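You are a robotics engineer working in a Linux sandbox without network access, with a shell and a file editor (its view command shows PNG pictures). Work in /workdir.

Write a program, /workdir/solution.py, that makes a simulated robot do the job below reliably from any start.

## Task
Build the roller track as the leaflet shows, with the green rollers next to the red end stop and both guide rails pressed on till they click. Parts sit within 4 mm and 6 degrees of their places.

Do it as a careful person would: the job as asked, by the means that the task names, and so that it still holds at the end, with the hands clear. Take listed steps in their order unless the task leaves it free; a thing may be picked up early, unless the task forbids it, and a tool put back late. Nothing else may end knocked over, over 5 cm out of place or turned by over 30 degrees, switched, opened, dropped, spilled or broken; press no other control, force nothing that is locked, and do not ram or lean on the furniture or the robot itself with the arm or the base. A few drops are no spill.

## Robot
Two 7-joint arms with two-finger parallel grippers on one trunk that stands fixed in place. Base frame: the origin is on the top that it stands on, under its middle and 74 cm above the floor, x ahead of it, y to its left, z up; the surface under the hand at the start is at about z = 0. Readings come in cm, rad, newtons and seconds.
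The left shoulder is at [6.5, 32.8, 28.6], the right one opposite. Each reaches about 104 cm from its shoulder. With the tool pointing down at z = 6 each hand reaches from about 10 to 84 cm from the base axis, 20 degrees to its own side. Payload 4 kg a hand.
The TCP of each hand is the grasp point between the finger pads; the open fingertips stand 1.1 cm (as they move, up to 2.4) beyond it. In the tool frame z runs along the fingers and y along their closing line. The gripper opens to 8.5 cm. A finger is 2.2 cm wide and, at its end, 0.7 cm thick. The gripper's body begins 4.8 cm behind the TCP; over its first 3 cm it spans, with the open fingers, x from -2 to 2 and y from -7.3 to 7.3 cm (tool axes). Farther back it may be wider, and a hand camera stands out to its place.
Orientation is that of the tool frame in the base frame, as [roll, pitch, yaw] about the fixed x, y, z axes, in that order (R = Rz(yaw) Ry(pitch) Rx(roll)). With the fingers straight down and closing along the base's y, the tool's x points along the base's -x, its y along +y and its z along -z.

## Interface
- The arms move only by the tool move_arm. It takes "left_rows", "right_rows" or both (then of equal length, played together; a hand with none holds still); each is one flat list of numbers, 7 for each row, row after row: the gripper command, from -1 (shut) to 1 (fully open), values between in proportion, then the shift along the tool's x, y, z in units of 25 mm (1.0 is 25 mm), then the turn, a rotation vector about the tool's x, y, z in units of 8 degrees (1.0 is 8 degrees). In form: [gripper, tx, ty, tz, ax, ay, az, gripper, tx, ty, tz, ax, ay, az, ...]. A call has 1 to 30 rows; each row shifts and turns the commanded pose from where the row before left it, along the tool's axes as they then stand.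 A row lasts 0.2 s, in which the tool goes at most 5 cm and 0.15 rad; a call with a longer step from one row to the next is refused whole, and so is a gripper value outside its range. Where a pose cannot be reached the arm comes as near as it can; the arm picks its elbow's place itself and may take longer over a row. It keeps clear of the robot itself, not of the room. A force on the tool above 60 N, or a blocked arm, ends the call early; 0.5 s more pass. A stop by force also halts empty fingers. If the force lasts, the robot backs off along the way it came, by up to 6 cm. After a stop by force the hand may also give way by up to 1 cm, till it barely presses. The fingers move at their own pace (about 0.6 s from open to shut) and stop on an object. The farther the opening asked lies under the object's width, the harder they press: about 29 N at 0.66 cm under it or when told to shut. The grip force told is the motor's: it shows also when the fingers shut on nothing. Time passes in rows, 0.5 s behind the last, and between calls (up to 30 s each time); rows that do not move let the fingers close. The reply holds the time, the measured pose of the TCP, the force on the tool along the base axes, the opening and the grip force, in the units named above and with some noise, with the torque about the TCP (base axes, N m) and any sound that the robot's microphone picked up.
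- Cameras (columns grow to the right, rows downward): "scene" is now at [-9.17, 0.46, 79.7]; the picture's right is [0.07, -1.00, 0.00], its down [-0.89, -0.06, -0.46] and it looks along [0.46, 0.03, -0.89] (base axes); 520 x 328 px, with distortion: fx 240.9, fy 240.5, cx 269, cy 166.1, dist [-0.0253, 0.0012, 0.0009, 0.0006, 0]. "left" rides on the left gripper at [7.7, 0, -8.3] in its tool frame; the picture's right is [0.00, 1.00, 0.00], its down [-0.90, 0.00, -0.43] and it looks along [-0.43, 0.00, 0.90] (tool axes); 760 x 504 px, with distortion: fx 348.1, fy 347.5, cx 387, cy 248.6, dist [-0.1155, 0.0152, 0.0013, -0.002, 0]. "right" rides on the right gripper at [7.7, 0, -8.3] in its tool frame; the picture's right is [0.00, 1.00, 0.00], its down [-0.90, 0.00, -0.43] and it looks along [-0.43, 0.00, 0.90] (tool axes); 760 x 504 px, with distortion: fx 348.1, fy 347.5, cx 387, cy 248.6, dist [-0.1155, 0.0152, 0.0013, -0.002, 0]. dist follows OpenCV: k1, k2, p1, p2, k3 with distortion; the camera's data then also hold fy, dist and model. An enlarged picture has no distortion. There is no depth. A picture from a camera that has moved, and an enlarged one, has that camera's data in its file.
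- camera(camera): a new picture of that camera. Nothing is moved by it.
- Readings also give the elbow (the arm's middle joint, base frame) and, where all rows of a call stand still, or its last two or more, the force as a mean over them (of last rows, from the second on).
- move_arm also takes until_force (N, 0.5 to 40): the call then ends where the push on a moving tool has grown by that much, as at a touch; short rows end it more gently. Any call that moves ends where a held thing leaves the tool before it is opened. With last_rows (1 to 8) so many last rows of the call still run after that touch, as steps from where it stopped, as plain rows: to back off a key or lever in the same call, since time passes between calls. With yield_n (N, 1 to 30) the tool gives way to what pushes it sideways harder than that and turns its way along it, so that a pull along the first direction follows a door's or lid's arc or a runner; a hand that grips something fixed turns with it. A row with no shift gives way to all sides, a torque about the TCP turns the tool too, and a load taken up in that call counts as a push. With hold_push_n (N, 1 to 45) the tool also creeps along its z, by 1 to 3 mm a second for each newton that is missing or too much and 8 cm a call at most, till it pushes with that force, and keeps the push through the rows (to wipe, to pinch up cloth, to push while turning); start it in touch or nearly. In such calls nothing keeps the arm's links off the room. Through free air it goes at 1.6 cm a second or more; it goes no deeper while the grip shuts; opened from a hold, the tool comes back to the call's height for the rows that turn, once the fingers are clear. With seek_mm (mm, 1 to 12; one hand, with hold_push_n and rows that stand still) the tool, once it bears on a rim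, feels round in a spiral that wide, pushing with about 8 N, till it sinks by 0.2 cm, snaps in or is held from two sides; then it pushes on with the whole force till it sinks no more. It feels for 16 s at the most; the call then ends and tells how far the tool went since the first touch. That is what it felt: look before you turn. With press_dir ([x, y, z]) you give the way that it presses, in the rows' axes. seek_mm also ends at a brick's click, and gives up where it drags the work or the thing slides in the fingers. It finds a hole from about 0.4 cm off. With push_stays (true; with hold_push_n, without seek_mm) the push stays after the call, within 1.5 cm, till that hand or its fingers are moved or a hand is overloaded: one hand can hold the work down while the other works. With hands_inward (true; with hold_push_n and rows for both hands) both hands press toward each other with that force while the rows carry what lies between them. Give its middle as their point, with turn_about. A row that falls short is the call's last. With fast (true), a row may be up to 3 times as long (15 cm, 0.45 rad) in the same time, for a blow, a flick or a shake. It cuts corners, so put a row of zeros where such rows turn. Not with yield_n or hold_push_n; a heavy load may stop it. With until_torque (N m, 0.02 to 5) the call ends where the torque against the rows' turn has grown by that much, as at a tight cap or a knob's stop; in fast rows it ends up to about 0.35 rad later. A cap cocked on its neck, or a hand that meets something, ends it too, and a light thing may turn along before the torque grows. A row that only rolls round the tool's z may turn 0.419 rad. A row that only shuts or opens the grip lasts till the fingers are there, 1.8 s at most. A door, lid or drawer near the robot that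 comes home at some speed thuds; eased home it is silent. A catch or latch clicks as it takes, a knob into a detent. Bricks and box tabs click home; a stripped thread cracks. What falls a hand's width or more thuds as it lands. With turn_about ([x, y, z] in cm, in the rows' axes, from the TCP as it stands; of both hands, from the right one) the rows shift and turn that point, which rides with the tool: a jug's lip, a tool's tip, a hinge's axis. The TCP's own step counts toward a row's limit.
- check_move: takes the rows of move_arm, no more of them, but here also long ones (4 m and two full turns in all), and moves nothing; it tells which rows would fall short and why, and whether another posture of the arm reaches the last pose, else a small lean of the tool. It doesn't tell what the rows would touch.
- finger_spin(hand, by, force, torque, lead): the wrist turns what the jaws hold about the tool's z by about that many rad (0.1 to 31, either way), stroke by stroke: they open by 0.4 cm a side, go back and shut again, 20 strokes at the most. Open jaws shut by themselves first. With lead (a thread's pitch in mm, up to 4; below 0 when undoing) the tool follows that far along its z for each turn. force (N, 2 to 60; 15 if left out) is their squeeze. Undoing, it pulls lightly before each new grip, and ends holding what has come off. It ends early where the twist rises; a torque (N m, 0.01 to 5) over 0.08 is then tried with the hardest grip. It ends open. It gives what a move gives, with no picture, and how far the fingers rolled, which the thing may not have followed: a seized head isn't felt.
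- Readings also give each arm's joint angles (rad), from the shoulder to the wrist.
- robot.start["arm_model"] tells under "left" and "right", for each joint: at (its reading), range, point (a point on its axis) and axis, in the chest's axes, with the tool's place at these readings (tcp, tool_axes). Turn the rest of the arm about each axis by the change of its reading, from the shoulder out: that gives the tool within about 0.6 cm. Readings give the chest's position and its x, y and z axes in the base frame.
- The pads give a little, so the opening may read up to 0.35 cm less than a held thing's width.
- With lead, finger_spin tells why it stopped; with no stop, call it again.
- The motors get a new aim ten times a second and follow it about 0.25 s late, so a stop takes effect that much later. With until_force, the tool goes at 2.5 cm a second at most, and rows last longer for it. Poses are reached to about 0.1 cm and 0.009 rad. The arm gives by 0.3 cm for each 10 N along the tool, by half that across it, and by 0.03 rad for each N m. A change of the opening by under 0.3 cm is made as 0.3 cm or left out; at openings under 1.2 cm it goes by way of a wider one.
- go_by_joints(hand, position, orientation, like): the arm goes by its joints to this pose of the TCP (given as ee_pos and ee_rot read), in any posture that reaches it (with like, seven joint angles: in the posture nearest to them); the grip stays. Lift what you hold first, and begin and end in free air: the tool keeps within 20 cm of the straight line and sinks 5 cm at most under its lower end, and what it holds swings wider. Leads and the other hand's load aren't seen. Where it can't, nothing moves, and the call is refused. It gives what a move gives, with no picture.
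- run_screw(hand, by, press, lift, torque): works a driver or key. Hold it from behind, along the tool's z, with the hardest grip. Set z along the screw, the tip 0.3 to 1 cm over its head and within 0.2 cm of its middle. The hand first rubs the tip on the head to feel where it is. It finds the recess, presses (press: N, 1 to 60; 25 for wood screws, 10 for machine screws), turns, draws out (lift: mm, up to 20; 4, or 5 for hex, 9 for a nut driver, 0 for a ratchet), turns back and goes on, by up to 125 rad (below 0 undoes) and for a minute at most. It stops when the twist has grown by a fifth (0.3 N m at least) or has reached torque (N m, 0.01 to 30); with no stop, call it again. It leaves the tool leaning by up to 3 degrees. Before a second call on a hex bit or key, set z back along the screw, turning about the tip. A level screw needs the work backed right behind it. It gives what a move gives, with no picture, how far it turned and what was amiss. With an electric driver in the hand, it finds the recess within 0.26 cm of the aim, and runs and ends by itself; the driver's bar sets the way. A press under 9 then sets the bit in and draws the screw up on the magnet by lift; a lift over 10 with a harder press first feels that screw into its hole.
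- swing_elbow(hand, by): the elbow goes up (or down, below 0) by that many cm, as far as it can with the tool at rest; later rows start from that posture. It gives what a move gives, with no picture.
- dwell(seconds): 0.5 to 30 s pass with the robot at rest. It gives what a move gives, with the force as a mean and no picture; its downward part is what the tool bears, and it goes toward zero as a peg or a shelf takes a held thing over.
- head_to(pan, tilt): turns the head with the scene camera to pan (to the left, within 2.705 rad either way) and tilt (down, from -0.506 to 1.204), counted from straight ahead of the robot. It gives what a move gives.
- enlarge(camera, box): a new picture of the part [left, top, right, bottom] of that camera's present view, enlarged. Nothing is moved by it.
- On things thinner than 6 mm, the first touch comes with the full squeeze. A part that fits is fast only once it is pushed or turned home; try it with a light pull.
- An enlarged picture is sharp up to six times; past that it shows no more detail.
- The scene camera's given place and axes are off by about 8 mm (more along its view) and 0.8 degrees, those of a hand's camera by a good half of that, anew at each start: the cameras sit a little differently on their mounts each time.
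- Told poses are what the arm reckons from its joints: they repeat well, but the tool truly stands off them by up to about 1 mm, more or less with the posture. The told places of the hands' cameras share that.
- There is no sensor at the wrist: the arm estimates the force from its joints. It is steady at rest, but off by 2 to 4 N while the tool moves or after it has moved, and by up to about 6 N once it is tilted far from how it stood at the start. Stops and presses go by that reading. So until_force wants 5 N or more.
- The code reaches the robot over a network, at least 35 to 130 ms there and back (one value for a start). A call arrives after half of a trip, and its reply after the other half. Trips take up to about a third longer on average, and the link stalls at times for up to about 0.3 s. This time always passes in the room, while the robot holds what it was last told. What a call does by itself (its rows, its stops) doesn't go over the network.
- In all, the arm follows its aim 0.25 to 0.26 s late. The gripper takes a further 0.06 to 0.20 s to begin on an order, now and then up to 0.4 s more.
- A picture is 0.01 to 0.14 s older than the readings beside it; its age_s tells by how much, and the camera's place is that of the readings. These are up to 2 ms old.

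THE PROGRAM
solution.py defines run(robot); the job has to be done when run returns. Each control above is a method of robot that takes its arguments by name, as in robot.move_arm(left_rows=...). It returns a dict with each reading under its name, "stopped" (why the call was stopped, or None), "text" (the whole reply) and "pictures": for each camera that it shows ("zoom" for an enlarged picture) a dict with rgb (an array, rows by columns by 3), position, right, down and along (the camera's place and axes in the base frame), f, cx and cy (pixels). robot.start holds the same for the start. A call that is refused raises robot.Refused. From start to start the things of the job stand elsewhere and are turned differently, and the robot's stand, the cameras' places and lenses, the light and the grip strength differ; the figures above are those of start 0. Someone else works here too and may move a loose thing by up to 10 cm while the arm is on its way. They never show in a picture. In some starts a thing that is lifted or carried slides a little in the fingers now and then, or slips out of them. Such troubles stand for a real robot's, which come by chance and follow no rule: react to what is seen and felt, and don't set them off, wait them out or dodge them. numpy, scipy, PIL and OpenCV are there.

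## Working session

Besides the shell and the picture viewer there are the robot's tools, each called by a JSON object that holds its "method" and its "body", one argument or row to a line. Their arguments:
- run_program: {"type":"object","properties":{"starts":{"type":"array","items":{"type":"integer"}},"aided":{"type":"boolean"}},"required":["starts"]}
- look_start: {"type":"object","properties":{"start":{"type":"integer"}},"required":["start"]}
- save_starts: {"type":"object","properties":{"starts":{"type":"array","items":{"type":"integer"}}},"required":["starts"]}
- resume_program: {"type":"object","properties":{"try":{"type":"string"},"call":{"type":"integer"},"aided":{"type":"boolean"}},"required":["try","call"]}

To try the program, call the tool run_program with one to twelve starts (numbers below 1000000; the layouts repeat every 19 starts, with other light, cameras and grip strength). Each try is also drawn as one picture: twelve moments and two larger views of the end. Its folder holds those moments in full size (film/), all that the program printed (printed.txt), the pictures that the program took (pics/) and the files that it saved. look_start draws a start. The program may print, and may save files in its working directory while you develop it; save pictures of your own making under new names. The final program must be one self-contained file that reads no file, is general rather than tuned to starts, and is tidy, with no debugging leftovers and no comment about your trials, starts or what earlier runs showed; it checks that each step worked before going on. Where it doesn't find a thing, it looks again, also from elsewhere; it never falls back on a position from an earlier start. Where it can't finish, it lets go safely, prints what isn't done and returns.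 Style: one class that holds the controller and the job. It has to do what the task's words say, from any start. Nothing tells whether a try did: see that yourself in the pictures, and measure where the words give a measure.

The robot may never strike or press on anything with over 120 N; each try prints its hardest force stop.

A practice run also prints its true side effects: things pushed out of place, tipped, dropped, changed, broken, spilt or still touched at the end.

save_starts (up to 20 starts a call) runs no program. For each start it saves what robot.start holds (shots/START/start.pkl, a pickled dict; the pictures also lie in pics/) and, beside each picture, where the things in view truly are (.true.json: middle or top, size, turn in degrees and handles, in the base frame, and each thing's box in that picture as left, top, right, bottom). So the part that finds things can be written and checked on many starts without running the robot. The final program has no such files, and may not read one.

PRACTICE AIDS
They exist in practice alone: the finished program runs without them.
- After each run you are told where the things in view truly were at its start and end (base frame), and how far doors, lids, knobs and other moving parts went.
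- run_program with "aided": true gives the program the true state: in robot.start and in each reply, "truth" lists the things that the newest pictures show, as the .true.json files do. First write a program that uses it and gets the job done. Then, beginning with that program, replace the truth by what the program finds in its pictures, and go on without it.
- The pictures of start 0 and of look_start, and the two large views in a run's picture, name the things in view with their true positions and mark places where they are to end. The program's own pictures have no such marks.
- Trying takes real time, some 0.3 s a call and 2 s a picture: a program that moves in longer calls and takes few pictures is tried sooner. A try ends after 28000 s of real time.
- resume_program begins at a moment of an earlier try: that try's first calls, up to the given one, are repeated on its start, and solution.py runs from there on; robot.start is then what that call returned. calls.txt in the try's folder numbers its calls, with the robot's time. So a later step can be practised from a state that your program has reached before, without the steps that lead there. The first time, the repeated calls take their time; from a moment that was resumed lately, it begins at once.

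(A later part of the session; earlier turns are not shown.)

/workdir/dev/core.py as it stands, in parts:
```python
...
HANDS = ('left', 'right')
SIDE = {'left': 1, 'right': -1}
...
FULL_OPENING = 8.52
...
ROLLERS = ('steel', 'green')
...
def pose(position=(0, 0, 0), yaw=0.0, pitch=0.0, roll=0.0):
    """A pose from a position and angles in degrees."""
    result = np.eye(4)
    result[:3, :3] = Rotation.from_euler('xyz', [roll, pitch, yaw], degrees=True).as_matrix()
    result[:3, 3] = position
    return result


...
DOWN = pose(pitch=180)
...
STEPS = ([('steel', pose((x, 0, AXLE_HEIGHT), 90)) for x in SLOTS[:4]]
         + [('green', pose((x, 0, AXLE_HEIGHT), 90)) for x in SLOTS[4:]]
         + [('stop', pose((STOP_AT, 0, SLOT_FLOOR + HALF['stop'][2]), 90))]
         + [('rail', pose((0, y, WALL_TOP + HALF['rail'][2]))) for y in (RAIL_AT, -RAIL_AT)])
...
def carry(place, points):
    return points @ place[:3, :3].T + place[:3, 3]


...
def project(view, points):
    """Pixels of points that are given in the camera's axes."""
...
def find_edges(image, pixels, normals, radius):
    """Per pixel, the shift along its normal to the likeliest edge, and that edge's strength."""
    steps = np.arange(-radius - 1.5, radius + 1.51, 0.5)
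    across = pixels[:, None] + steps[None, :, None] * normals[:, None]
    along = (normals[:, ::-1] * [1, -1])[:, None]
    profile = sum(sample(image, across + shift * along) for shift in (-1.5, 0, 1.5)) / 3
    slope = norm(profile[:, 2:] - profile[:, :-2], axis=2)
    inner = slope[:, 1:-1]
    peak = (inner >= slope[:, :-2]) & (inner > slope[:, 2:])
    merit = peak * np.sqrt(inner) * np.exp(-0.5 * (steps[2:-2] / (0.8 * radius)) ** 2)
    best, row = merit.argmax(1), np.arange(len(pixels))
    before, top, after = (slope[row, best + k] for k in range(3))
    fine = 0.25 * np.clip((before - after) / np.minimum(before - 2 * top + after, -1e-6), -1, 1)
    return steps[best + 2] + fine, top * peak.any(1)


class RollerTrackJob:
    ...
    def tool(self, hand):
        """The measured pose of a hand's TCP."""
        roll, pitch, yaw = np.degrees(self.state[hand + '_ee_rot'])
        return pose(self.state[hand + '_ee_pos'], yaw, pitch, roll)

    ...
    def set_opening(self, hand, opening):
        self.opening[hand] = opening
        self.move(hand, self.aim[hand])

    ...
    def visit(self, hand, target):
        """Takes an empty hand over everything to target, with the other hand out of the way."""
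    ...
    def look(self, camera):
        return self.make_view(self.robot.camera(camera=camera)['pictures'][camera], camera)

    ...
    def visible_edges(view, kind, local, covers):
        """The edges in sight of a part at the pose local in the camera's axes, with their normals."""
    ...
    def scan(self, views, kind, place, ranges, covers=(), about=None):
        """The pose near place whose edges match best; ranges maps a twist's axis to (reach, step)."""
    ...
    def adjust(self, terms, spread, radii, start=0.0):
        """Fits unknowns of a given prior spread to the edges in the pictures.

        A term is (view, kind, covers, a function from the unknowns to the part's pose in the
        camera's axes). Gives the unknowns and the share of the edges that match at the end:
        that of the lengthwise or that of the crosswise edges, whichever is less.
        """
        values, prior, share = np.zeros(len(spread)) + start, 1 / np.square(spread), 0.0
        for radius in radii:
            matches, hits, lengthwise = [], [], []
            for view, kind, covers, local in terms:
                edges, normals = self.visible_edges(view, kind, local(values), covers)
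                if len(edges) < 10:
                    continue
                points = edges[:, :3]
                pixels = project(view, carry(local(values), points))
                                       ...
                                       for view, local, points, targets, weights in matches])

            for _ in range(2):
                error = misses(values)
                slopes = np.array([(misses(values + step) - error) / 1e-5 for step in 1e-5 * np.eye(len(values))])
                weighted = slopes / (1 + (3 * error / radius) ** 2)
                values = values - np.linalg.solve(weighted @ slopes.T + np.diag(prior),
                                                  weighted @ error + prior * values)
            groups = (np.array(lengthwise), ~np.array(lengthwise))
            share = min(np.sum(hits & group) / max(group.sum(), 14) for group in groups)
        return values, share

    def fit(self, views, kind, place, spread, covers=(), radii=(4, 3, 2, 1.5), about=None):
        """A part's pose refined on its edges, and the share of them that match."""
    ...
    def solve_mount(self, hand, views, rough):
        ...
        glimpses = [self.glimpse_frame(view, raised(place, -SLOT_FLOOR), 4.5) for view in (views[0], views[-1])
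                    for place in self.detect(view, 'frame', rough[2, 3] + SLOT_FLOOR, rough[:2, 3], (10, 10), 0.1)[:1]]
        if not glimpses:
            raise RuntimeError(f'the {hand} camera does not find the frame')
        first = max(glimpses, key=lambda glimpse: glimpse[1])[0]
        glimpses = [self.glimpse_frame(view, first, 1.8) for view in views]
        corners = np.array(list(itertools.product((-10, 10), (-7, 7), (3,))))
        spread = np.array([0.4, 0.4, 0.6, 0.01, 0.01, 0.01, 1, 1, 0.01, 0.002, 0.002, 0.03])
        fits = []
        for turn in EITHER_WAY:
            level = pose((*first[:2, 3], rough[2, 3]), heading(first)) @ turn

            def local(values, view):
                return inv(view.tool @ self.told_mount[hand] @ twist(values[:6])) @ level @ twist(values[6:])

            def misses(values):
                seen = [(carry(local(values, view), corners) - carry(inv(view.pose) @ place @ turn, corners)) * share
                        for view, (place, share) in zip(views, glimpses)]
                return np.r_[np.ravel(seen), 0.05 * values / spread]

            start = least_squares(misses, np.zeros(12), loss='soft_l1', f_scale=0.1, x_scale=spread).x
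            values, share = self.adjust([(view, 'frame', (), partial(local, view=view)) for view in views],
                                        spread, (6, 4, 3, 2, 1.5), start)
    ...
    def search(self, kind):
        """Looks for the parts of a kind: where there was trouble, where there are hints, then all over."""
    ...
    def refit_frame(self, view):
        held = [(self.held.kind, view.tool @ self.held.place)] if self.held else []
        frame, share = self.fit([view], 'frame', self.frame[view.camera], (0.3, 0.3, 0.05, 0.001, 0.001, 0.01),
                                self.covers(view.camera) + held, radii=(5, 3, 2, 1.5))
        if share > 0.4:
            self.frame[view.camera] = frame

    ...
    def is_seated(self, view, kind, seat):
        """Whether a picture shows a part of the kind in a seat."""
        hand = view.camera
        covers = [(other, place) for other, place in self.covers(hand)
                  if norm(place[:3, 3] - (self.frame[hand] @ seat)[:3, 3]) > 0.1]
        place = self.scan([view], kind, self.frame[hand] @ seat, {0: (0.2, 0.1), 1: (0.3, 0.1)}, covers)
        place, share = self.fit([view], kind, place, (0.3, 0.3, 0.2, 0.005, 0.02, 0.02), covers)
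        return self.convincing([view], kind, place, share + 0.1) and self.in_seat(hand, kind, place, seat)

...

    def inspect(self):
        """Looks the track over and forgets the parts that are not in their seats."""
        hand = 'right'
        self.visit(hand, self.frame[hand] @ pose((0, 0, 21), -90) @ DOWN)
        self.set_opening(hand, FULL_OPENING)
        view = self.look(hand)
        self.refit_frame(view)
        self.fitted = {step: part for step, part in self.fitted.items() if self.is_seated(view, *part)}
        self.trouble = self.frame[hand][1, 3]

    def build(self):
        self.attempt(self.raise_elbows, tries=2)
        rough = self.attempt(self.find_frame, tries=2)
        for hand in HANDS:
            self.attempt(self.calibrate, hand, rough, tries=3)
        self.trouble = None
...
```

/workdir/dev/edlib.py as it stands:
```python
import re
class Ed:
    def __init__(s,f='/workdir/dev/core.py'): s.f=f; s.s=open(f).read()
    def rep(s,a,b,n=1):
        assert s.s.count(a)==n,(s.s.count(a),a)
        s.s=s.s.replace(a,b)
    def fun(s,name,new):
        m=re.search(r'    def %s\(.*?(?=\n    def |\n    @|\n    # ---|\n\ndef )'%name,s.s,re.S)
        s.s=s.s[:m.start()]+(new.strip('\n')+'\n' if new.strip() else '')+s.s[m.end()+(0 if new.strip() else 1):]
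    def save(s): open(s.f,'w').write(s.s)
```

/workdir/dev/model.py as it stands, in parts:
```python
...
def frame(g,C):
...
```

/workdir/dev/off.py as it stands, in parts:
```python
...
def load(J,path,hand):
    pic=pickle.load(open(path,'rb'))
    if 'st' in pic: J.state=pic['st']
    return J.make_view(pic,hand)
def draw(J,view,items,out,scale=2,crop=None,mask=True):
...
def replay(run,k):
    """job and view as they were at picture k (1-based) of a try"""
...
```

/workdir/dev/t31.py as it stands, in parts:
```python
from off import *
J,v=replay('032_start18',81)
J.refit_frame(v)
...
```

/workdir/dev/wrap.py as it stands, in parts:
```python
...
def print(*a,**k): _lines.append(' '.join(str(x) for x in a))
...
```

View /tmp/a.png

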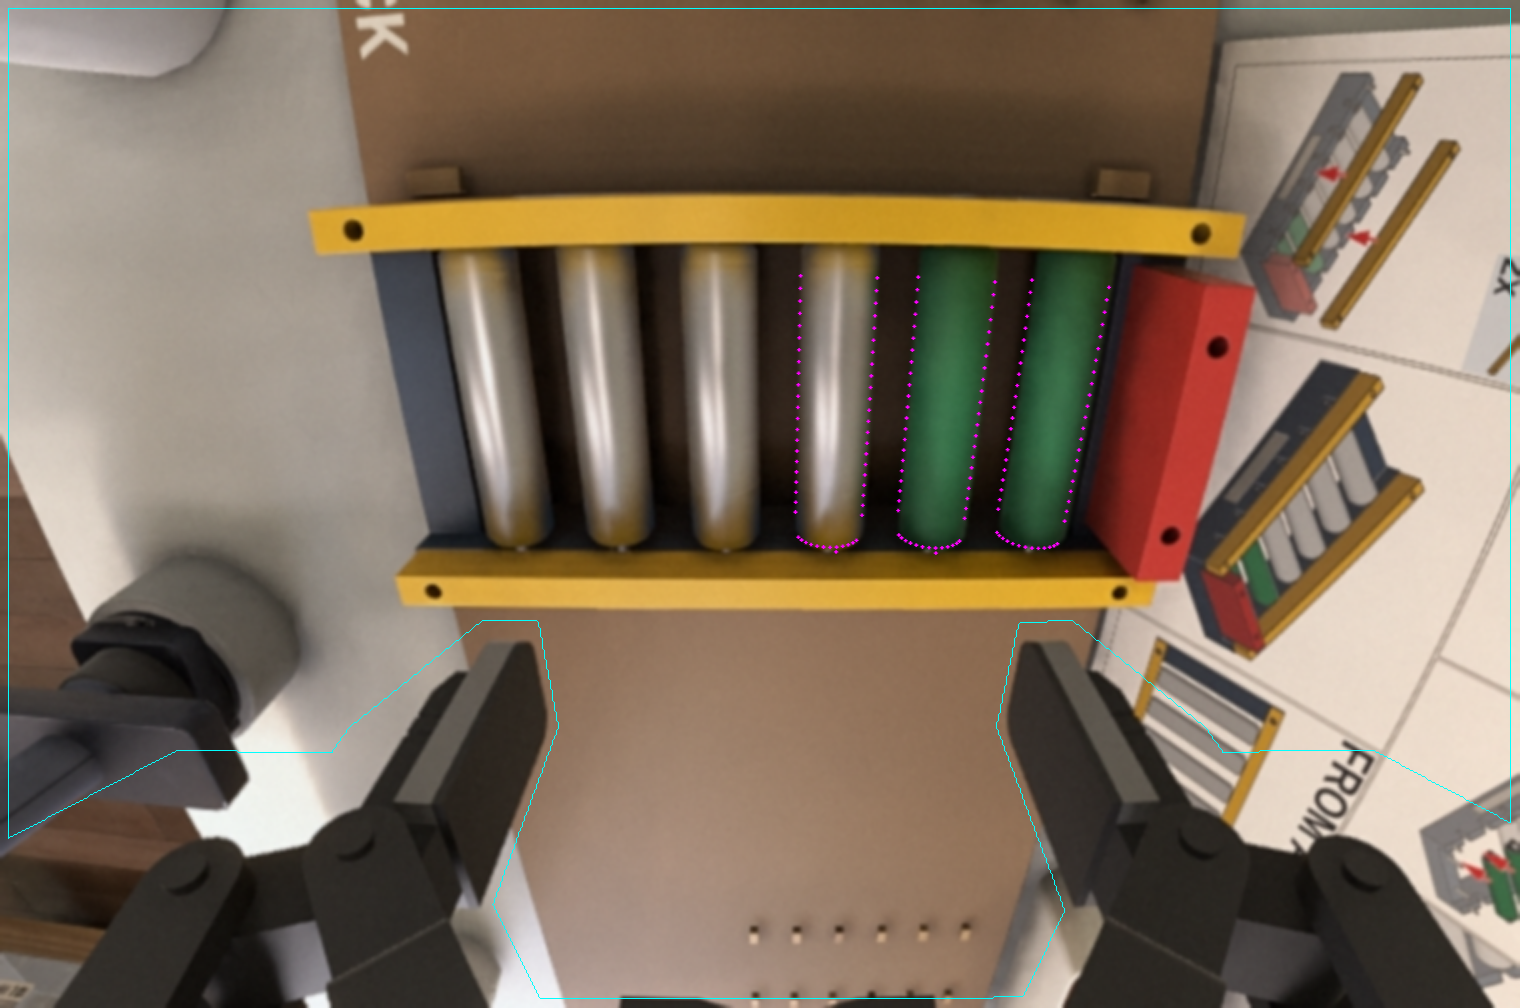

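```bash
cd /workdir; sed -n 170,184p runs/032_start16/calls.txt | cut -c1-260; grep -n "^ *\[17[0-9]\]\|^ *\[18[0-2]\]" runs/032_start16/log.txt | cut -c1-330; grep -h "finger\|still" runs/032_start1*/log.txt | grep -v Setback | sed 's/.*\] //' | cut -c1-200 | sort | uniq -c | sort -rn | head -20
```

```text
170 294.6 s go_by_joints
171 296.0 s go_by_joints
172 298.0 s move_arm
173 299.0 s move_arm
174 299.1 s camera
175 300.0 s move_arm
176 303.6 s move_arm
177 303.7 s camera
178 305.0 s move_arm
179 306.0 s move_arm
180 307.0 s move_arm
181 307.9 s move_arm
182 309.7 s go_by_joints
183 311.1 s move_arm
184 311.1 s camera
277:  [170] t=294.6 go_by_joints right (39.21 -36.71 20.50 | -0.1 -0.2 -89.9) F[0.5, -0.2, 0.4] o=3.57 g=0.0 j=[-7, 10, 0, 114, 0, 54, 96]
278:  [171] t=296.0 go_by_joints right (38.46 -29.54 15.01 | -0.1 0.1 -90.4) F[0.0, -0.7, 0.5] o=3.57 g=0.2 j=[4, 15, 0, 121, 0, 42, 83]
279:  [172] t=298.0 move_arm right (38.46 -29.53 11.61 | -0.1 0.2 -90.4) F[0.3, -0.4, 2.2] o=3.57 g=0.2 j=[4, 19, -1, 124, 0, 35, 83]
280:  [174] PIC 51 right (38.46 -29.53 11.61 | -0.1 0.2 -90.4)
281:  [176] t=303.6 move_arm right (38.43 -29.53 4.12 | -0.2 0.2 -90.4) F[-0.1, -0.5, 1.8] o=4.25 g=0.0 j=[4, 31, -1, 128, 1, 20, 82]
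282:  [177] PIC 52 right (38.43 -29.53 4.12 | -0.2 0.2 -90.4)
286:  [182] t=309.7 go_by_joints right (27.03 -32.48 21.04 | -0.0 0.0 -90.0) F[1.6, -0.2, 0.1] o=2.58 g=0.1 j=[1, -6, 0, 132, 0, 54, 88]
```

```bash
cd /workdir/dev; cat > t32.py <<'E'
from off import *
import core
def groups(J,v,kind,place,covers):
    local=inv(v.pose)@place
    e,n=J.visible_edges(v,kind,local,covers)
    px=project(v,carry(local,e[:,:3]))
    sh,st=find_edges(v.image,px,n,1.5)
    L=np.abs(e[:,3])>0.999
    for g in (L,~L): print('   n',g.sum(),'near',(np.abs(sh[g])<1.2).sum(),'strength',np.round(np.sort(st[g]),1))
for run,k,step in (('032_start18',81,4),('032_start14',36,2)):
    J,v=replay(run,k); h=v.camera
    if k==81: J.refit_frame(v)
    kind,seat=STEPS[step]
    covers=[(o,p) for o,p in J.covers(h) if norm(p[:3,3]-(J.frame[h]@seat)[:3,3])>0.1]
    place = J.scan([v], kind, J.frame[h] @ seat, {0: (0.2, 0.1), 1: (0.3, 0.1)}, covers)
    place, share = J.fit([v], kind, place, (0.3, 0.3, 0.2, 0.005, 0.02, 0.02), covers)
    print(run,share); groups(J,v,kind,place,covers)
draw(J,v,[(kind,place,covers)],'/tmp/a.png',scale=2,crop=(180,60,600,420))
E
OMP_NUM_THREADS=1 python3 t32.py
```

```text
032_start18 0.4230769230769231
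   n 44 near 44 strength [10.6 11.8 11.9 12.9 13.1 13.2 13.4 13.6 13.6 14.  14.  14.3 14.3 14.5
 14.7 14.9 15.2 15.7 15.8 15.8 15.9 16.2 16.8 18.1 18.1 18.3 18.5 19.5
 20.6 20.6 20.7 20.9 20.9 21.4 21.9 22.6 22.6 22.9 23.5 23.8 24.4 24.6
 24.7 25.3]
   n 26 near 11 strength [ 0.   0.   0.   0.   0.   0.   3.1  3.5  6.8  7.   7.2  7.3  7.5  7.7
  7.7  8.1  8.4 13.1 14.  15.1 16.9 17.1 21.8 22.  22.4 25. ]
032_start14 0.4107142857142857
   n 56 near 24 strength [ 0.   0.   0.   0.   0.   0.   0.   0.   0.   0.   0.   0.   0.   0.
  0.   0.   0.   0.   0.   0.   0.   0.   1.   1.1  2.8  6.1  7.2  7.8
  8.5  8.8  8.9  9.5  9.7  9.7  9.7 11.3 12.1 13.7 14.6 15.7 15.8 16.7
 16.9 18.1 18.8 18.8 19.  19.3 19.4 21.5 22.1 22.2 22.6 22.6 23.1 23.6]
   n 38 near 32 strength [  0.    5.4   7.5   8.   10.3  14.5  14.8  15.3  16.6  16.7  17.7  18.
  21.   22.4  22.5  24.3  26.4  26.8  26.8  29.6  34.6  35.2  40.2  43.8
  45.6  47.9  48.6  52.   55.4  56.1  56.5  56.7  56.8  58.1  70.1  84.9
 109.1 116.1]
```

View /tmp/a.png

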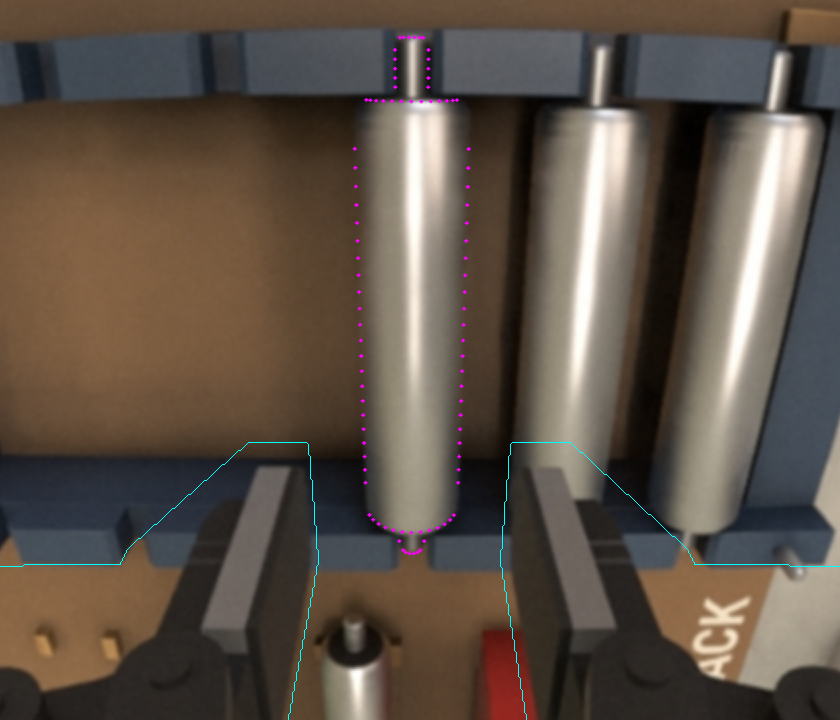

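```bash
cd /workdir/dev; cat > t33.py <<'E'
import re,glob,sys,collections
S=collections.defaultdict(list)
for run in sorted(sum((glob.glob(f'/workdir/runs/{r}*') for r in sys.argv[1:]),[])):
    L=open(run+'/log.txt').read().split('\n'); ctx='';pic=0;name=run.split('/')[-1]
    for i,l in enumerate(L):
        if 'SURVEY' in l: ctx='survey'
        if l.startswith('  take'): ctx='take'
        if l.startswith('    loose'): ctx=''
        m=re.search(r'PIC (\d+) \w+ \((\S+) (\S+) (\S+)',l)
        if m: pic=int(m.group(1)); z=float(m.group(4))
        m=re.match(r'\s+inhand .* sh \[(.*)\] frame',l)
        if m:
            sh=list(map(float,m.group(1).split(','))); S['inhand',kind].append((max(sh[-2:]),name,pic)); ctx='seat'
        m=re.match(r'  take \w+ (\w+)',l)
        if m: kind=m.group(1)
        m=re.match(r'\s+(steel|green|stop|rail) \(.*\) share (\S+) col (\S+) (\S+)',l)
        if m and ctx!='survey':
            c=ctx if not(ctx=='seat' and z>20) else 'inspect'
            S[c,m.group(1)].append((round(float(m.group(2))-0.1,2),name,pic)); S[c+'-col',m.group(1)].append((float(m.group(3)),name,pic))
        elif m and m.group(4)=='ok': S['survey',m.group(1)].append((float(m.group(2)),name,pic))
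for k in sorted(S): print(k,len(S[k]),[(a,b[4:],c) for a,b,c in sorted(S[k])[:4]])
E
python3 t33.py 020 032; grep -c SURVEY ../runs/032*/log.txt; grep -h CAL ../runs/032*/log.txt
```

```text
('inhand', 'green') 84 [(0.84, 'start9', 53), (0.91, 'start17', 51), (0.92, 'start8', 55), (0.92, 'start9', 47)]
('inhand', 'rail') 81 [(0.91, 'start8', 79), (0.93, 'start12', 75), (0.95, 'start12', 68), (0.97, 'start3', 77)]
('inhand', 'steel') 162 [(0.61, 'start16', 39), (0.68, 'start9', 18), (0.71, 'start9', 42), (0.72, 'start12', 39)]
('inhand', 'stop') 40 [(0.94, 'start3', 62), (0.95, 'start13', 61), (0.95, 'start13', 63), (0.96, 'start3', 61)]
('inspect', 'green') 40 [(0.42, 'start18', 81), (0.56, 'start16', 84), (0.57, 'start16', 84), (0.62, 'start14', 82)]
('inspect', 'rail') 20 [(0.96, 'start9', 80), (0.96, 'start12', 80), (0.96, 'start18', 81), (0.98, 'start14', 82)]
('inspect', 'steel') 80 [(0.55, 'start9', 80), (0.55, 'start14', 82), (0.58, 'start16', 84), (0.61, 'start14', 67)]
('inspect', 'stop') 20 [(0.91, 'start13', 80), (0.91, 'start14', 67), (0.93, 'start12', 65), (0.93, 'start15', 67)]
('inspect-col', 'green') 40 [(0.93, 'start13', 80), (0.94, 'start16', 84), (0.97, 'start13', 65), (0.97, 'start15', 82)]
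('inspect-col', 'rail') 20 [(1.0, 'start3', 80), (1.0, 'start3', 80), (1.0, 'start8', 81), (1.0, 'start8', 81)]
('inspect-col', 'steel') 80 [(0.7, 'start17', 83), (0.7, 'start17', 83), (0.71, 'start13', 80), (0.71, 'start16', 84)]
('inspect-col', 'stop') 20 [(1.0, 'start3', 65), (1.0, 'start3', 80), (1.0, 'start8', 66), (1.0, 'start8', 81)]
('seat', 'green') 20 [(0.82, 'start8', 51), (0.91, 'start3', 57), (0.91, 'start15', 50), (0.91, 'start17', 52)]
('seat', 'rail') 20 [(1.0, 'start3', 72), (1.0, 'start3', 79), (1.0, 'start8', 73), (1.0, 'start8', 80)]
('seat', 'steel') 40 [(0.41, 'start14', 36), (0.53, 'start9', 36), (0.55, 'start9', 43), (0.72, 'start8', 44)]
('seat', 'stop') 10 [(0.99, 'start16', 68), (1.0, 'start3', 64), (1.0, 'start8', 65), (1.0, 'start9', 64)]
('seat-col', 'green') 20 [(0.99, 'start13', 57), (1.0, 'start3', 50), (1.0, 'start3', 57), (1.0, 'start8', 51)]
('seat-col', 'rail') 20 [(0.98, 'start12', 72), (0.98, 'start12', 79), (0.98, 'start13', 72), (0.98, 'start13', 79)]
('seat-col', 'steel') 40 [(0.96, 'start16', 43), (0.96, 'start17', 43), (0.97, 'start16', 36), (0.99, 'start3', 22)]
('seat-col', 'stop') 10 [(0.97, 'start3', 64), (0.98, 'start8', 65), (0.98, 'start9', 64), (0.98, 'start17', 66)]
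('survey', 'green') 21 [(0.55, 'start9', 13), (0.57, 'start16', 13), (0.59, 'start3', 13), (0.62, 'start18', 13)]
('survey', 'rail') 20 [(0.79, 'start9', 15), (0.79, 'start17', 15), (0.83, 'start18', 15), (0.92, 'start12', 15)]
('survey', 'steel') 41 [(0.59, 'start9', 13), (0.61, 'start3', 13), (0.62, 'start16', 13), (0.63, 'start14', 38)]
('survey', 'stop') 10 [(0.9, 'start14', 13), (0.92, 'start16', 13), (0.94, 'start9', 13), (0.94, 'start12', 13)]
('take', 'green') 12 [(0.82, 'start3', 44), (0.84, 'start8', 45), (0.87, 'start9', 51), (0.91, 'start8', 52)]
('take', 'rail') 12 [(0.86, 'start8', 75), (1.0, 'start3', 66), (1.0, 'start3', 67), (1.0, 'start3', 73)]
('take', 'steel') 33 [(0.71, 'start8', 38), (0.71, 'start9', 23), (0.71, 'start17', 23), (0.72, 'start8', 37)]
('take', 'stop') 6 [(0.97, 'start3', 59), (1.0, 'start3', 58), (1.0, 'start8', 59), (1.0, 'start8', 60)]
('take-col', 'green') 12 [(1.0, 'start3', 44), (1.0, 'start3', 45), (1.0, 'start3', 51), (1.0, 'start3', 52)]
('take-col', 'rail') 12 [(0.91, 'start3', 66), (0.96, 'start3', 73), (0.96, 'start3', 74), (0.98, 'start3', 67)]
('take-col', 'steel') 33 [(0.89, 'start8', 30), (0.91, 'start3', 37), (0.92, 'start3', 38), (0.92, 'start14', 39)]
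('take-col', 'stop') 6 [(0.76, 'start3', 59), (0.77, 'start9', 58), (0.8, 'start9', 59), (0.89, 'start8', 60)]
../runs/032_start12/log.txt:2
../runs/032_start13/log.txt:2
../runs/032_start14/log.txt:3
../runs/032_start15/log.txt:2
../runs/032_start16/log.txt:3
../runs/032_start17/log.txt:2
../runs/032_start18/log.txt:2
CAL left (-0.34 0.84 -0.06 | 0.3 -0.2 0.0) (32.51 14.95 1.20 | 0.1 0.0 -0.3)
CAL right (-0.01 -0.29 -0.11 | 0.5 0.1 0.1) (32.50 14.99 1.20 | 0.0 -0.1 0.3)
CAL left (0.02 -0.33 0.32 | 0.3 -0.2 -0.1) (32.54 14.96 1.20 | -0.0 -0.1 0.2)
CAL right (0.08 0.15 0.21 | -0.2 -0.1 -0.1) (32.48 14.97 1.20 | 0.0 -0.1 -0.1)
CAL left (0.07 0.08 1.11 | -0.2 -0.1 -0.1) (32.55 15.03 1.20 | 0.1 -0.1 0.1)
CAL right (-0.37 -0.52 0.95 | -0.1 -0.2 0.1) (32.46 15.04 1.20 | -0.0 -0.1 -0.1)
CAL left (-0.23 0.00 0.08 | 0.3 0.5 0.3) (32.45 15.01 1.20 | 0.0 -0.0 0.1)
CAL right (-0.30 -0.33 0.79 | -0.5 -0.5 -0.1) (32.47 14.99 1.20 | -0.0 -0.1 -0.0)
CAL left (0.16 -0.07 0.20 | -0.4 -0.0 -0.2) (32.46 14.99 1.20 | -0.0 -0.1 0.3)
CAL right (0.07 0.15 0.52 | 0.0 0.5 0.1) (32.49 14.95 1.20 | -0.1 -0.1 -0.2)
CAL left (-0.21 0.29 -0.96 | 0.5 0.2 0.1) (32.37 15.00 1.20 | 0.1 0.0 -0.3)
CAL right (0.44 -0.05 0.25 | 0.2 0.1 -0.1) (32.51 14.98 1.20 | 0.1 0.0 -0.4)
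CAL left (-0.01 0.02 0.17 | -0.4 0.2 0.1) (32.44 14.99 1.20 | 0.1 0.1 -0.1)
CAL right (-0.12 -0.34 -0.50 | 0.1 -0.0 -0.0) (32.50 14.99 1.20 | 0.0 -0.0 0.2)
```

```bash
cd /workdir/dev; export OMP_NUM_THREADS=1; cat t20.py; cat t22.py; nproc
```

```text
from cases import *
import sys
def facing_eye(place,eye):
    y=np.cross(eye-place[:3,3],place[:3,0]); y/=norm(y)
    r=place.copy(); r[:3,1]=y; r[:3,2]=np.cross(r[:3,0],y); return r
def tf(J,views,kind,rough,mode):
    hand, eye = views[0].camera, views[0].pose[:3, 3]
    covers, floor = J.covers(hand, frame=True), J.frame[hand][2, 3]
    ray = (rough[:3, 3] - eye) / (rough[2, 3] - eye[2])
    fits = [(rough, 0.0)]
    spread=(1,1,1.5,0.003 if kind in ROLLERS else 0.3,0.2,0.2)
    for height, rise, roll in itertools.product((1.4, 3, 4.6, 6.2), (0, -2, 2, -4.5, 4.5),(0,) if kind in ROLLERS else (0, 90, 45, -45)):
        place = lying(eye + ray * (floor + height - eye[2]), rough[:3, 0] + ray * rise / HALF[kind][0], roll)
        if place[2, 3] - half_height(kind, place) < floor - 1.2: continue
        place = J.scan(views[:1], kind, place, {0: (3, 0.2), 1: (1.2, 0.15), 5: (0.09, 0.015)}, covers)
        if mode>=1:
            L=HALF[kind][0]
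            place = J.scan(views, kind, place, {0: (1.0, 0.2), 2: (1.2, 0.2), 4: (1.2/L, 0.2/L)}, covers, facing_eye(place,eye))
        if mode>=2:
            place = J.scan(views, kind, place, {0:(0.2,0.1),1: (0.3, 0.1), 2: (0.4, 0.2), 4: (0.4/L, 0.2/L),5:(0.3/L,0.1/L)}, covers, facing_eye(place,eye))
        place, share = J.fit(views, kind, place, spread, covers, radii=(8, 6, 4, 3, 2, 1.5) if mode==0 else (4,3,2,1.5) if kind in ROLLERS else (6,4,3,2,1.5))
        core = carry(place, np.outer(np.linspace(-0.9, 0.9, 20), (HALF[kind][0], 0, 0)))
        if core[:, 2].min() > floor - 0.6 and not any(inside(*thing, core).sum() > 3 for thing in covers if norm(thing[1][:3, 3] - place[:3, 3]) > 0.7):
            fits.append((place, share))
    return max(fits, key=lambda fit: fit[1])
if __name__=='__main__':
  C=cases('019'); part=int(sys.argv[1]); modes=eval(sys.argv[2]); kinds=sys.argv[3].split(',')
  for n in [i for i in range(len(C)) if C[i][1] in kinds][part::2]:
    r,kind,ks,t=C[n]; line_=f'{n:2d} {kind:5s}'
    J,v1=replay(r,ks[0]); J,v2=replay(r,ks[1]); floor=J.frame[v1.camera][2,3]; tc=np.array(t['centre'])
    for mode in modes:
      line_+=' |'; t0=time.time()
      for pair in ([v1,v2],[v2,v1]):
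        v=pair[0]; eye=v.pose[:3,3]; q=eye+(tc-eye)*(floor+3-eye[2])/(tc[2]-eye[2])
        cand=[c for c in J.detect(v,kind,floor+3,(33,v.tool[1,3]),(22,22),0.15) if (np.abs(carry(inv(c),q)[:2])<(5,2.2)).all()][:1]
        if not cand: line_+='    none      '; continue
        p,s=tf(J,pair,kind,cand[0],mode); e=Rotation.from_matrix(p[:3,:3]).as_euler('xyz',degrees=True)
        line_+=f' {s:.2f} e{norm(p[:3,3]-tc):.1f} {e[1]:3.0f}'+('' if kind in ROLLERS else f' r{e[0]:3.0f}')
    print(line_,'%.0fs'%(time.time()-t0),flush=True)
# in-hand regression on logged pictures against the truth
from off import *
import sys,re
rows=[]
for run in sys.argv[1:]:
    d=glob.glob(f'/workdir/runs/{run}*')[0]; L=pickle.load(open(d+'/log.pkl','rb'))
    for k,e in enumerate(L,1):
        if not e['held'] or not e.get('truth'): continue
        J,v=replay(run,k); J.look=lambda h:v; J.check_grip=lambda:None
        h=J.held; h.place=h.place.copy()
        if k>1 and not L[k-2]['held']: h.place[1,3]=0
        sh=[]; f=J.fit
        def ff(*a,**kw):
            r=f(*a,**kw); sh.append(r[1]); return r
        J.fit=ff
        try: J.measure_held()
        except RuntimeError: print('FAIL',run,k,h.kind,np.round(sh,2)); continue
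        p=v.tool@h.place
        t=min((t for t in e['truth'] if 'centre' in t),key=lambda t:norm(p[:3,3]-t['centre']))
        rows.append((h.kind,run,k,max(sh),*(p[:3,3]-t['centre'])))
for kind in NAME:
    r=[x for x in rows if x[0]==kind]
    if not r: continue
    a=np.array([x[3:] for x in r]); print(kind,len(r),'share min',a[:,0].min().round(2),'rms',np.sqrt((a[:,1:]**2).mean(0)).round(2),'max',np.abs(a[:,1:]).max(0).round(2),[x[1:3] for x in r if norm(x[4:])>0.33][:5])
1
```

```bash
cd /workdir/dev; export OMP_NUM_THREADS=1; cat > e41.py <<'E'
from edlib import *
e=Ed()
e.rep('''        camera's axes). Gives the unknowns and the share of the edges that match at the end:
        that of the lengthwise or that of the crosswise edges, whichever is less.
''','''        camera's axes). Gives the unknowns and the share of the edges that match at the end:
        that of the lengthwise or that of the crosswise edges, whichever is less. For a roller,
        whose round outline is often faint, the better of the two counts a little as well.
''')
e.rep('''            groups = (np.array(lengthwise), ~np.array(lengthwise))
            share = min(np.sum(hits & group) / max(group.sum(), 14) for group in groups)
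''','''            worse, better = sorted(np.sum(hits & group) / max(group.sum(), 14)
                                   for group in (np.array(lengthwise), ~np.array(lengthwise)))
            share = worse + (0.3 * (better - worse) if kind in ROLLERS else 0)
''')
e.fun('inspect','''
    def inspect(self):
        """Looks the track over, from both sides if in doubt, and forgets the parts that are not in their seats."""
        doubtful = set(self.fitted)
        for hand in HANDS[::-1]:
            if doubtful:
                self.visit(hand, pose(self.frame[hand][:3, 3] + [0, 0, 21], 90 * SIDE[hand]) @ DOWN)
                self.set_opening(hand, FULL_OPENING)
                view = self.look(hand)
                self.refit_frame(view)
                doubtful = {step for step in doubtful if not self.is_seated(view, *self.fitted[step])}
        for step in doubtful:
            del self.fitted[step]
            self.trouble = self.frame['left'][1, 3]
''')
e.save()
E
python3 e41.py
cat > t34.py <<'E'
# is_seated: true seats, empty seats and displaced seats
from off import *
import sys,re,collections
res=collections.defaultdict(list)
for run in sys.argv[1:]:
    d=glob.glob(f'/workdir/runs/{run}*')[0]; T=open(d+'/log.txt').read().split('\n')
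    L=pickle.load(open(d+'/log.pkl','rb'))
    for k,e in enumerate(L,1):
        if e['held'] or k<3 or not L[k-2]['held'] and not (len(e['fitted']) in (7,9) and e['state'][e['camera']+'_ee_pos'][2]>20): continue
        J,v=replay(run,k); sh=[]; f=J.fit
        def ff(*a,**kw):
            r=f(*a,**kw); sh.append(r[1]); return r
        J.fit=ff
        if L[k-2]['held']: steps=[min(set(range(9))-set(e['fitted']))]
        else: J.refit_frame(v); steps=list(e['fitted'])
        for s in steps:
            kind,seat=STEPS[s]
            ok=J.is_seated(v,kind,seat); res[kind,'true'].append((ok,round(sh[-1],2)))
            if len(steps)==1:
                J.fitted={a:b for a,b in J.fitted.items() if a!=s}
                for name,p in (('beside.8',seat@pose((0,0.8,-1.4))),('low1.4',seat@pose((0,0,-1.4))),('along1',seat@pose((1,0,0))),('tilt',seat@pose((0,0,-0.7),pitch=6)),('yaw',seat@pose((0,0,-0.7),yaw=8))):
                    ok=J.is_seated(v,kind,p); res[kind,name].append((ok,round(sh[-1],2)))
                if s<5:
                    ok=J.is_seated(v,*STEPS[s+1]); res[STEPS[s+1][0],'empty'].append((ok,round(sh[-1],2)))
for k in sorted(res):
    a=np.array(res[k]); print(k,len(a),'accepted',int(a[:,0].sum()),'share',np.sort(a[:,1])[:3],np.sort(a[:,1])[-3:])
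E
time python3 t34.py 032_start12 032_start14 032_start16 032_start18 020_start9; time python3 t22.py 032_start16 032_start12 020_start9 031_start4
```

```text
('green', 'along1') 10 accepted 0 share [0.36 0.37 0.37] [0.42 0.42 0.43]
('green', 'beside.8') 10 accepted 5 share [0.31 0.37 0.38] [0.48 0.49 0.49]
('green', 'empty') 10 accepted 0 share [0.24 0.34 0.35] [0.49 0.53 0.59]
('green', 'low1.4') 10 accepted 10 share [0.46 0.5  0.54] [0.68 0.7  0.72]
('green', 'tilt') 10 accepted 10 share [0.51 0.57 0.58] [0.73 0.74 0.78]
('green', 'true') 30 accepted 30 share [0.6  0.69 0.7 ] [0.97 0.98 1.  ]
('green', 'yaw') 10 accepted 5 share [0.38 0.38 0.39] [0.48 0.49 0.5 ]
('rail', 'along1') 10 accepted 0 share [0.18 0.18 0.18] [0.18 0.18 0.18]
('rail', 'beside.8') 10 accepted 0 share [0.03 0.06 0.08] [0.24 0.27 0.33]
('rail', 'low1.4') 10 accepted 0 share [0.99 1.   1.  ] [1. 1. 1.]
('rail', 'tilt') 10 accepted 2 share [0.98 0.99 0.99] [1. 1. 1.]
('rail', 'true') 20 accepted 20 share [0.96 0.96 0.98] [1. 1. 1.]
('rail', 'yaw') 10 accepted 0 share [0.   0.   0.11] [0.13 0.13 0.22]
('steel', 'along1') 20 accepted 5 share [0.25 0.27 0.3 ] [0.52 0.53 0.59]
('steel', 'beside.8') 20 accepted 7 share [0.29 0.3  0.37] [0.62 0.68 0.68]
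('steel', 'empty') 15 accepted 0 share [0.32 0.32 0.32] [0.38 0.39 0.41]
('steel', 'low1.4') 20 accepted 18 share [0.39 0.4  0.5 ] [0.7  0.71 0.73]
('steel', 'tilt') 20 accepted 19 share [0.33 0.47 0.57] [0.86 0.86 0.91]
('steel', 'true') 60 accepted 60 share [0.53 0.63 0.64] [1. 1. 1.]
('steel', 'yaw') 20 accepted 1 share [0.34 0.35 0.37] [0.44 0.44 0.46]
('stop', 'along1') 5 accepted 0 share [0.07 0.14 0.14] [0.14 0.18 0.2 ]
('stop', 'beside.8') 5 accepted 0 share [0.25 0.27 0.32] [0.32 0.38 0.43]
('stop', 'low1.4') 5 accepted 0 share [0.55 0.55 0.55] [0.55 0.61 0.68]
('stop', 'tilt') 5 accepted 5 share [0.95 0.98 1.  ] [1. 1. 1.]
('stop', 'true') 15 accepted 15 share [0.91 0.93 0.94] [1. 1. 1.]
('stop', 'yaw') 5 accepted 0 share [0.22 0.24 0.25] [0.25 0.27 0.3 ]
steel 68 share min 0.7 rms [0.04 0.05 0.07] max [0.13 0.19 0.27] []
green 34 share min 0.87 rms [0.04 0.04 0.05] max [0.11 0.07 0.11] []
stop 20 share min 0.82 rms [0.04 0.06 0.04] max [0.08 0.12 0.07] []
rail 35 share min 0.91 rms [0.05 0.06 0.1 ] max [0.12 0.15 0.21] []
real	0m14.303s
user	0m13.821s
sys	0m0.360s

real	1m2.690s
user	0m57.376s
sys	0m6.803s
```

```bash
cd /workdir/dev; export OMP_NUM_THREADS=1; cp core.py core_v5.py; cat > e42.py <<'E'
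from edlib import *
e=Ed()
e.rep('''        place = self.scan([view], kind, self.frame[hand] @ seat, {0: (0.2, 0.1), 1: (0.3, 0.1)}, covers)
        place, share = self.fit([view], kind, place, (0.3, 0.3, 0.2, 0.005, 0.02, 0.02), covers)
''','''        fits = []
        for ranges in ({0: (0.2, 0.1), 1: (0.3, 0.1)},
                       {0: (0.4, 0.2), 1: (0.9, 0.15), 2: (1.5, 0.5), 4: (0.1, 0.1), 5: (0.1, 0.025)}):
            place = self.scan([view], kind, self.frame[hand] @ seat, ranges, covers)
            fits.append(self.fit([view], kind, place, (0.3, 0.3, 0.2, 0.005, 0.02, 0.02), covers))
        place, share = fits[int(fits[1][1] > fits[0][1] + 0.12)]
''')
e.save()
E
python3 e42.py; sed -i 's/round(sh\[-1\],2)/round(max(sh[-2:]),2)/g' t34.py; time python3 t34.py 032_start12 032_start14 032_start16 032_start18 020_start9
```

```text
('green', 'along1') 10 accepted 0 share [0.4  0.43 0.44] [0.62 0.64 0.67]
('green', 'beside.8') 10 accepted 0 share [0.91 0.92 0.92] [0.97 0.98 0.98]
('green', 'empty') 10 accepted 0 share [0.28 0.35 0.36] [0.58 0.59 0.62]
('green', 'low1.4') 10 accepted 0 share [0.82 0.91 0.92] [0.97 0.98 0.98]
('green', 'tilt') 10 accepted 1 share [0.7  0.82 0.83] [0.94 0.95 0.98]
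('green', 'true') 30 accepted 30 share [0.69 0.7  0.75] [0.97 0.98 1.  ]
('green', 'yaw') 10 accepted 5 share [0.47 0.48 0.49] [0.72 0.76 0.78]
('rail', 'along1') 10 accepted 0 share [0.18 0.18 0.18] [0.18 0.18 0.18]
('rail', 'beside.8') 10 accepted 0 share [0.97 1.   1.  ] [1. 1. 1.]
('rail', 'low1.4') 10 accepted 0 share [1. 1. 1.] [1. 1. 1.]
('rail', 'tilt') 10 accepted 2 share [0.98 0.99 0.99] [1. 1. 1.]
('rail', 'true') 20 accepted 20 share [0.96 0.96 0.98] [1. 1. 1.]
('rail', 'yaw') 10 accepted 0 share [0.16 0.52 0.54] [0.61 0.65 0.68]
('steel', 'along1') 20 accepted 4 share [0.41 0.44 0.48] [0.61 0.62 0.79]
('steel', 'beside.8') 20 accepted 0 share [0.48 0.56 0.59] [0.97 0.98 0.98]
('steel', 'empty') 15 accepted 0 share [0.32 0.32 0.32] [0.38 0.39 0.41]
('steel', 'low1.4') 20 accepted 5 share [0.5  0.57 0.59] [0.96 0.97 0.98]
('steel', 'tilt') 20 accepted 11 share [0.43 0.51 0.59] [0.95 0.98 0.98]
('steel', 'true') 60 accepted 60 share [0.53 0.63 0.65] [1. 1. 1.]
('steel', 'yaw') 20 accepted 0 share [0.51 0.54 0.56] [0.67 0.73 0.76]
('stop', 'along1') 5 accepted 0 share [0.7  0.75 0.77] [0.77 0.77 0.82]
('stop', 'beside.8') 5 accepted 0 share [0.95 1.   1.  ] [1. 1. 1.]
('stop', 'low1.4') 5 accepted 0 share [0.95 1.   1.  ] [1. 1. 1.]
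('stop', 'tilt') 5 accepted 5 share [0.99 1.   1.  ] [1. 1. 1.]
('stop', 'true') 15 accepted 15 share [0.91 0.93 0.94] [1. 1. 1.]
('stop', 'yaw') 5 accepted 0 share [0.82 0.98 0.98] [0.98 0.99 1.  ]
real	1m41.567s
user	1m27.509s
sys	0m16.762s
```

```bash
cd /workdir/dev; export OMP_NUM_THREADS=1; grep -l "not where it was" ../runs/0[12]*/log.txt ../runs/03*/log.txt 2>/dev/null; cat > t35.py <<'E'
from off import *
import sys,collections
res=collections.defaultdict(list)
for run in sys.argv[1:]:
    d=glob.glob(f'/workdir/runs/{run}*')[0]
    L=pickle.load(open(d+'/log.pkl','rb'))
    for k,e in enumerate(L,1):
        if not e['held']: continue
        J,v=replay(run,k)
        p=v.tool@J.held.place; q=carry(inv(J.frame[v.camera]),p[:3,3])
        if abs(q[1])>8: continue
        sh=[]; f=J.fit
        def ff(*a,**kw):
            r=f(*a,**kw); sh.append(r[1]); return r
        J.fit=ff
        J.refit_frame(v)
        first=not(abs(carry(inv(J.frame[v.camera]),np.array(L[k-2]['state'][v.camera+'_ee_pos']))[1])<10)
        res[len(J.fitted),first].append(round(float(sh[0]),2))
for k in sorted(res): print(k,sorted(res[k])[:8])
E
time python3 t35.py 032_start12 032_start14 032_start16 032_start18 020_start9
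```

```text
../runs/014_start7/log.txt
../runs/016_start4/log.txt
../runs/018_start3/log.txt
../runs/019_start1/log.txt
../runs/021_start4/log.txt
../runs/022_start0/log.txt
../runs/023_start8/log.txt
../runs/024_start1/log.txt
../runs/024_start2/log.txt
../runs/025_start2/log.txt
../runs/028_start0/log.txt
../runs/029_start5/log.txt
../runs/031_start3/log.txt
(0, False) [0.47, 0.61, 0.63, 0.64, 0.66, 0.67, 0.68, 0.7]
(0, True) [0.61, 0.68, 0.68, 0.68, 0.73]
(1, False) [0.6, 0.61, 0.62, 0.62, 0.63, 0.64, 0.68, 0.69]
(1, True) [0.69, 0.71, 0.72, 0.72, 0.74]
(2, False) [0.56, 0.56, 0.59, 0.63, 0.67, 0.7, 0.73, 0.75]
(2, True) [0.72, 0.77, 0.78, 0.78, 0.83]
(3, False) [0.62, 0.64, 0.73, 0.74, 0.74, 0.74, 0.76, 0.77]
(3, True) [0.73, 0.74, 0.76, 0.78, 0.78]
(4, False) [0.64, 0.68, 0.68, 0.72, 0.72, 0.73, 0.76, 0.77]
(4, True) [0.75, 0.77, 0.77, 0.8, 0.82]
(5, False) [0.58, 0.61, 0.63, 0.65, 0.67, 0.67, 0.69, 0.7]
(5, True) [0.64, 0.69, 0.73, 0.74, 0.75]
(6, False) [0.62, 0.68, 0.69, 0.71, 0.76, 0.78, 0.79, 0.81]
(6, True) [0.61, 0.62, 0.66, 0.66, 0.78]
(7, False) [0.71, 0.75, 0.79, 0.79, 0.79, 0.81, 0.86, 0.87]
(7, True) [0.74, 0.85, 0.9, 0.91, 0.91]
(8, False) [0.0, 0.0, 0.0, 0.07, 0.07, 0.07, 0.07, 0.07]
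(8, True) [0.07, 0.07, 0.07, 0.07, 0.64]
real	0m26.117s
user	0m24.957s
sys	0m0.968s
```

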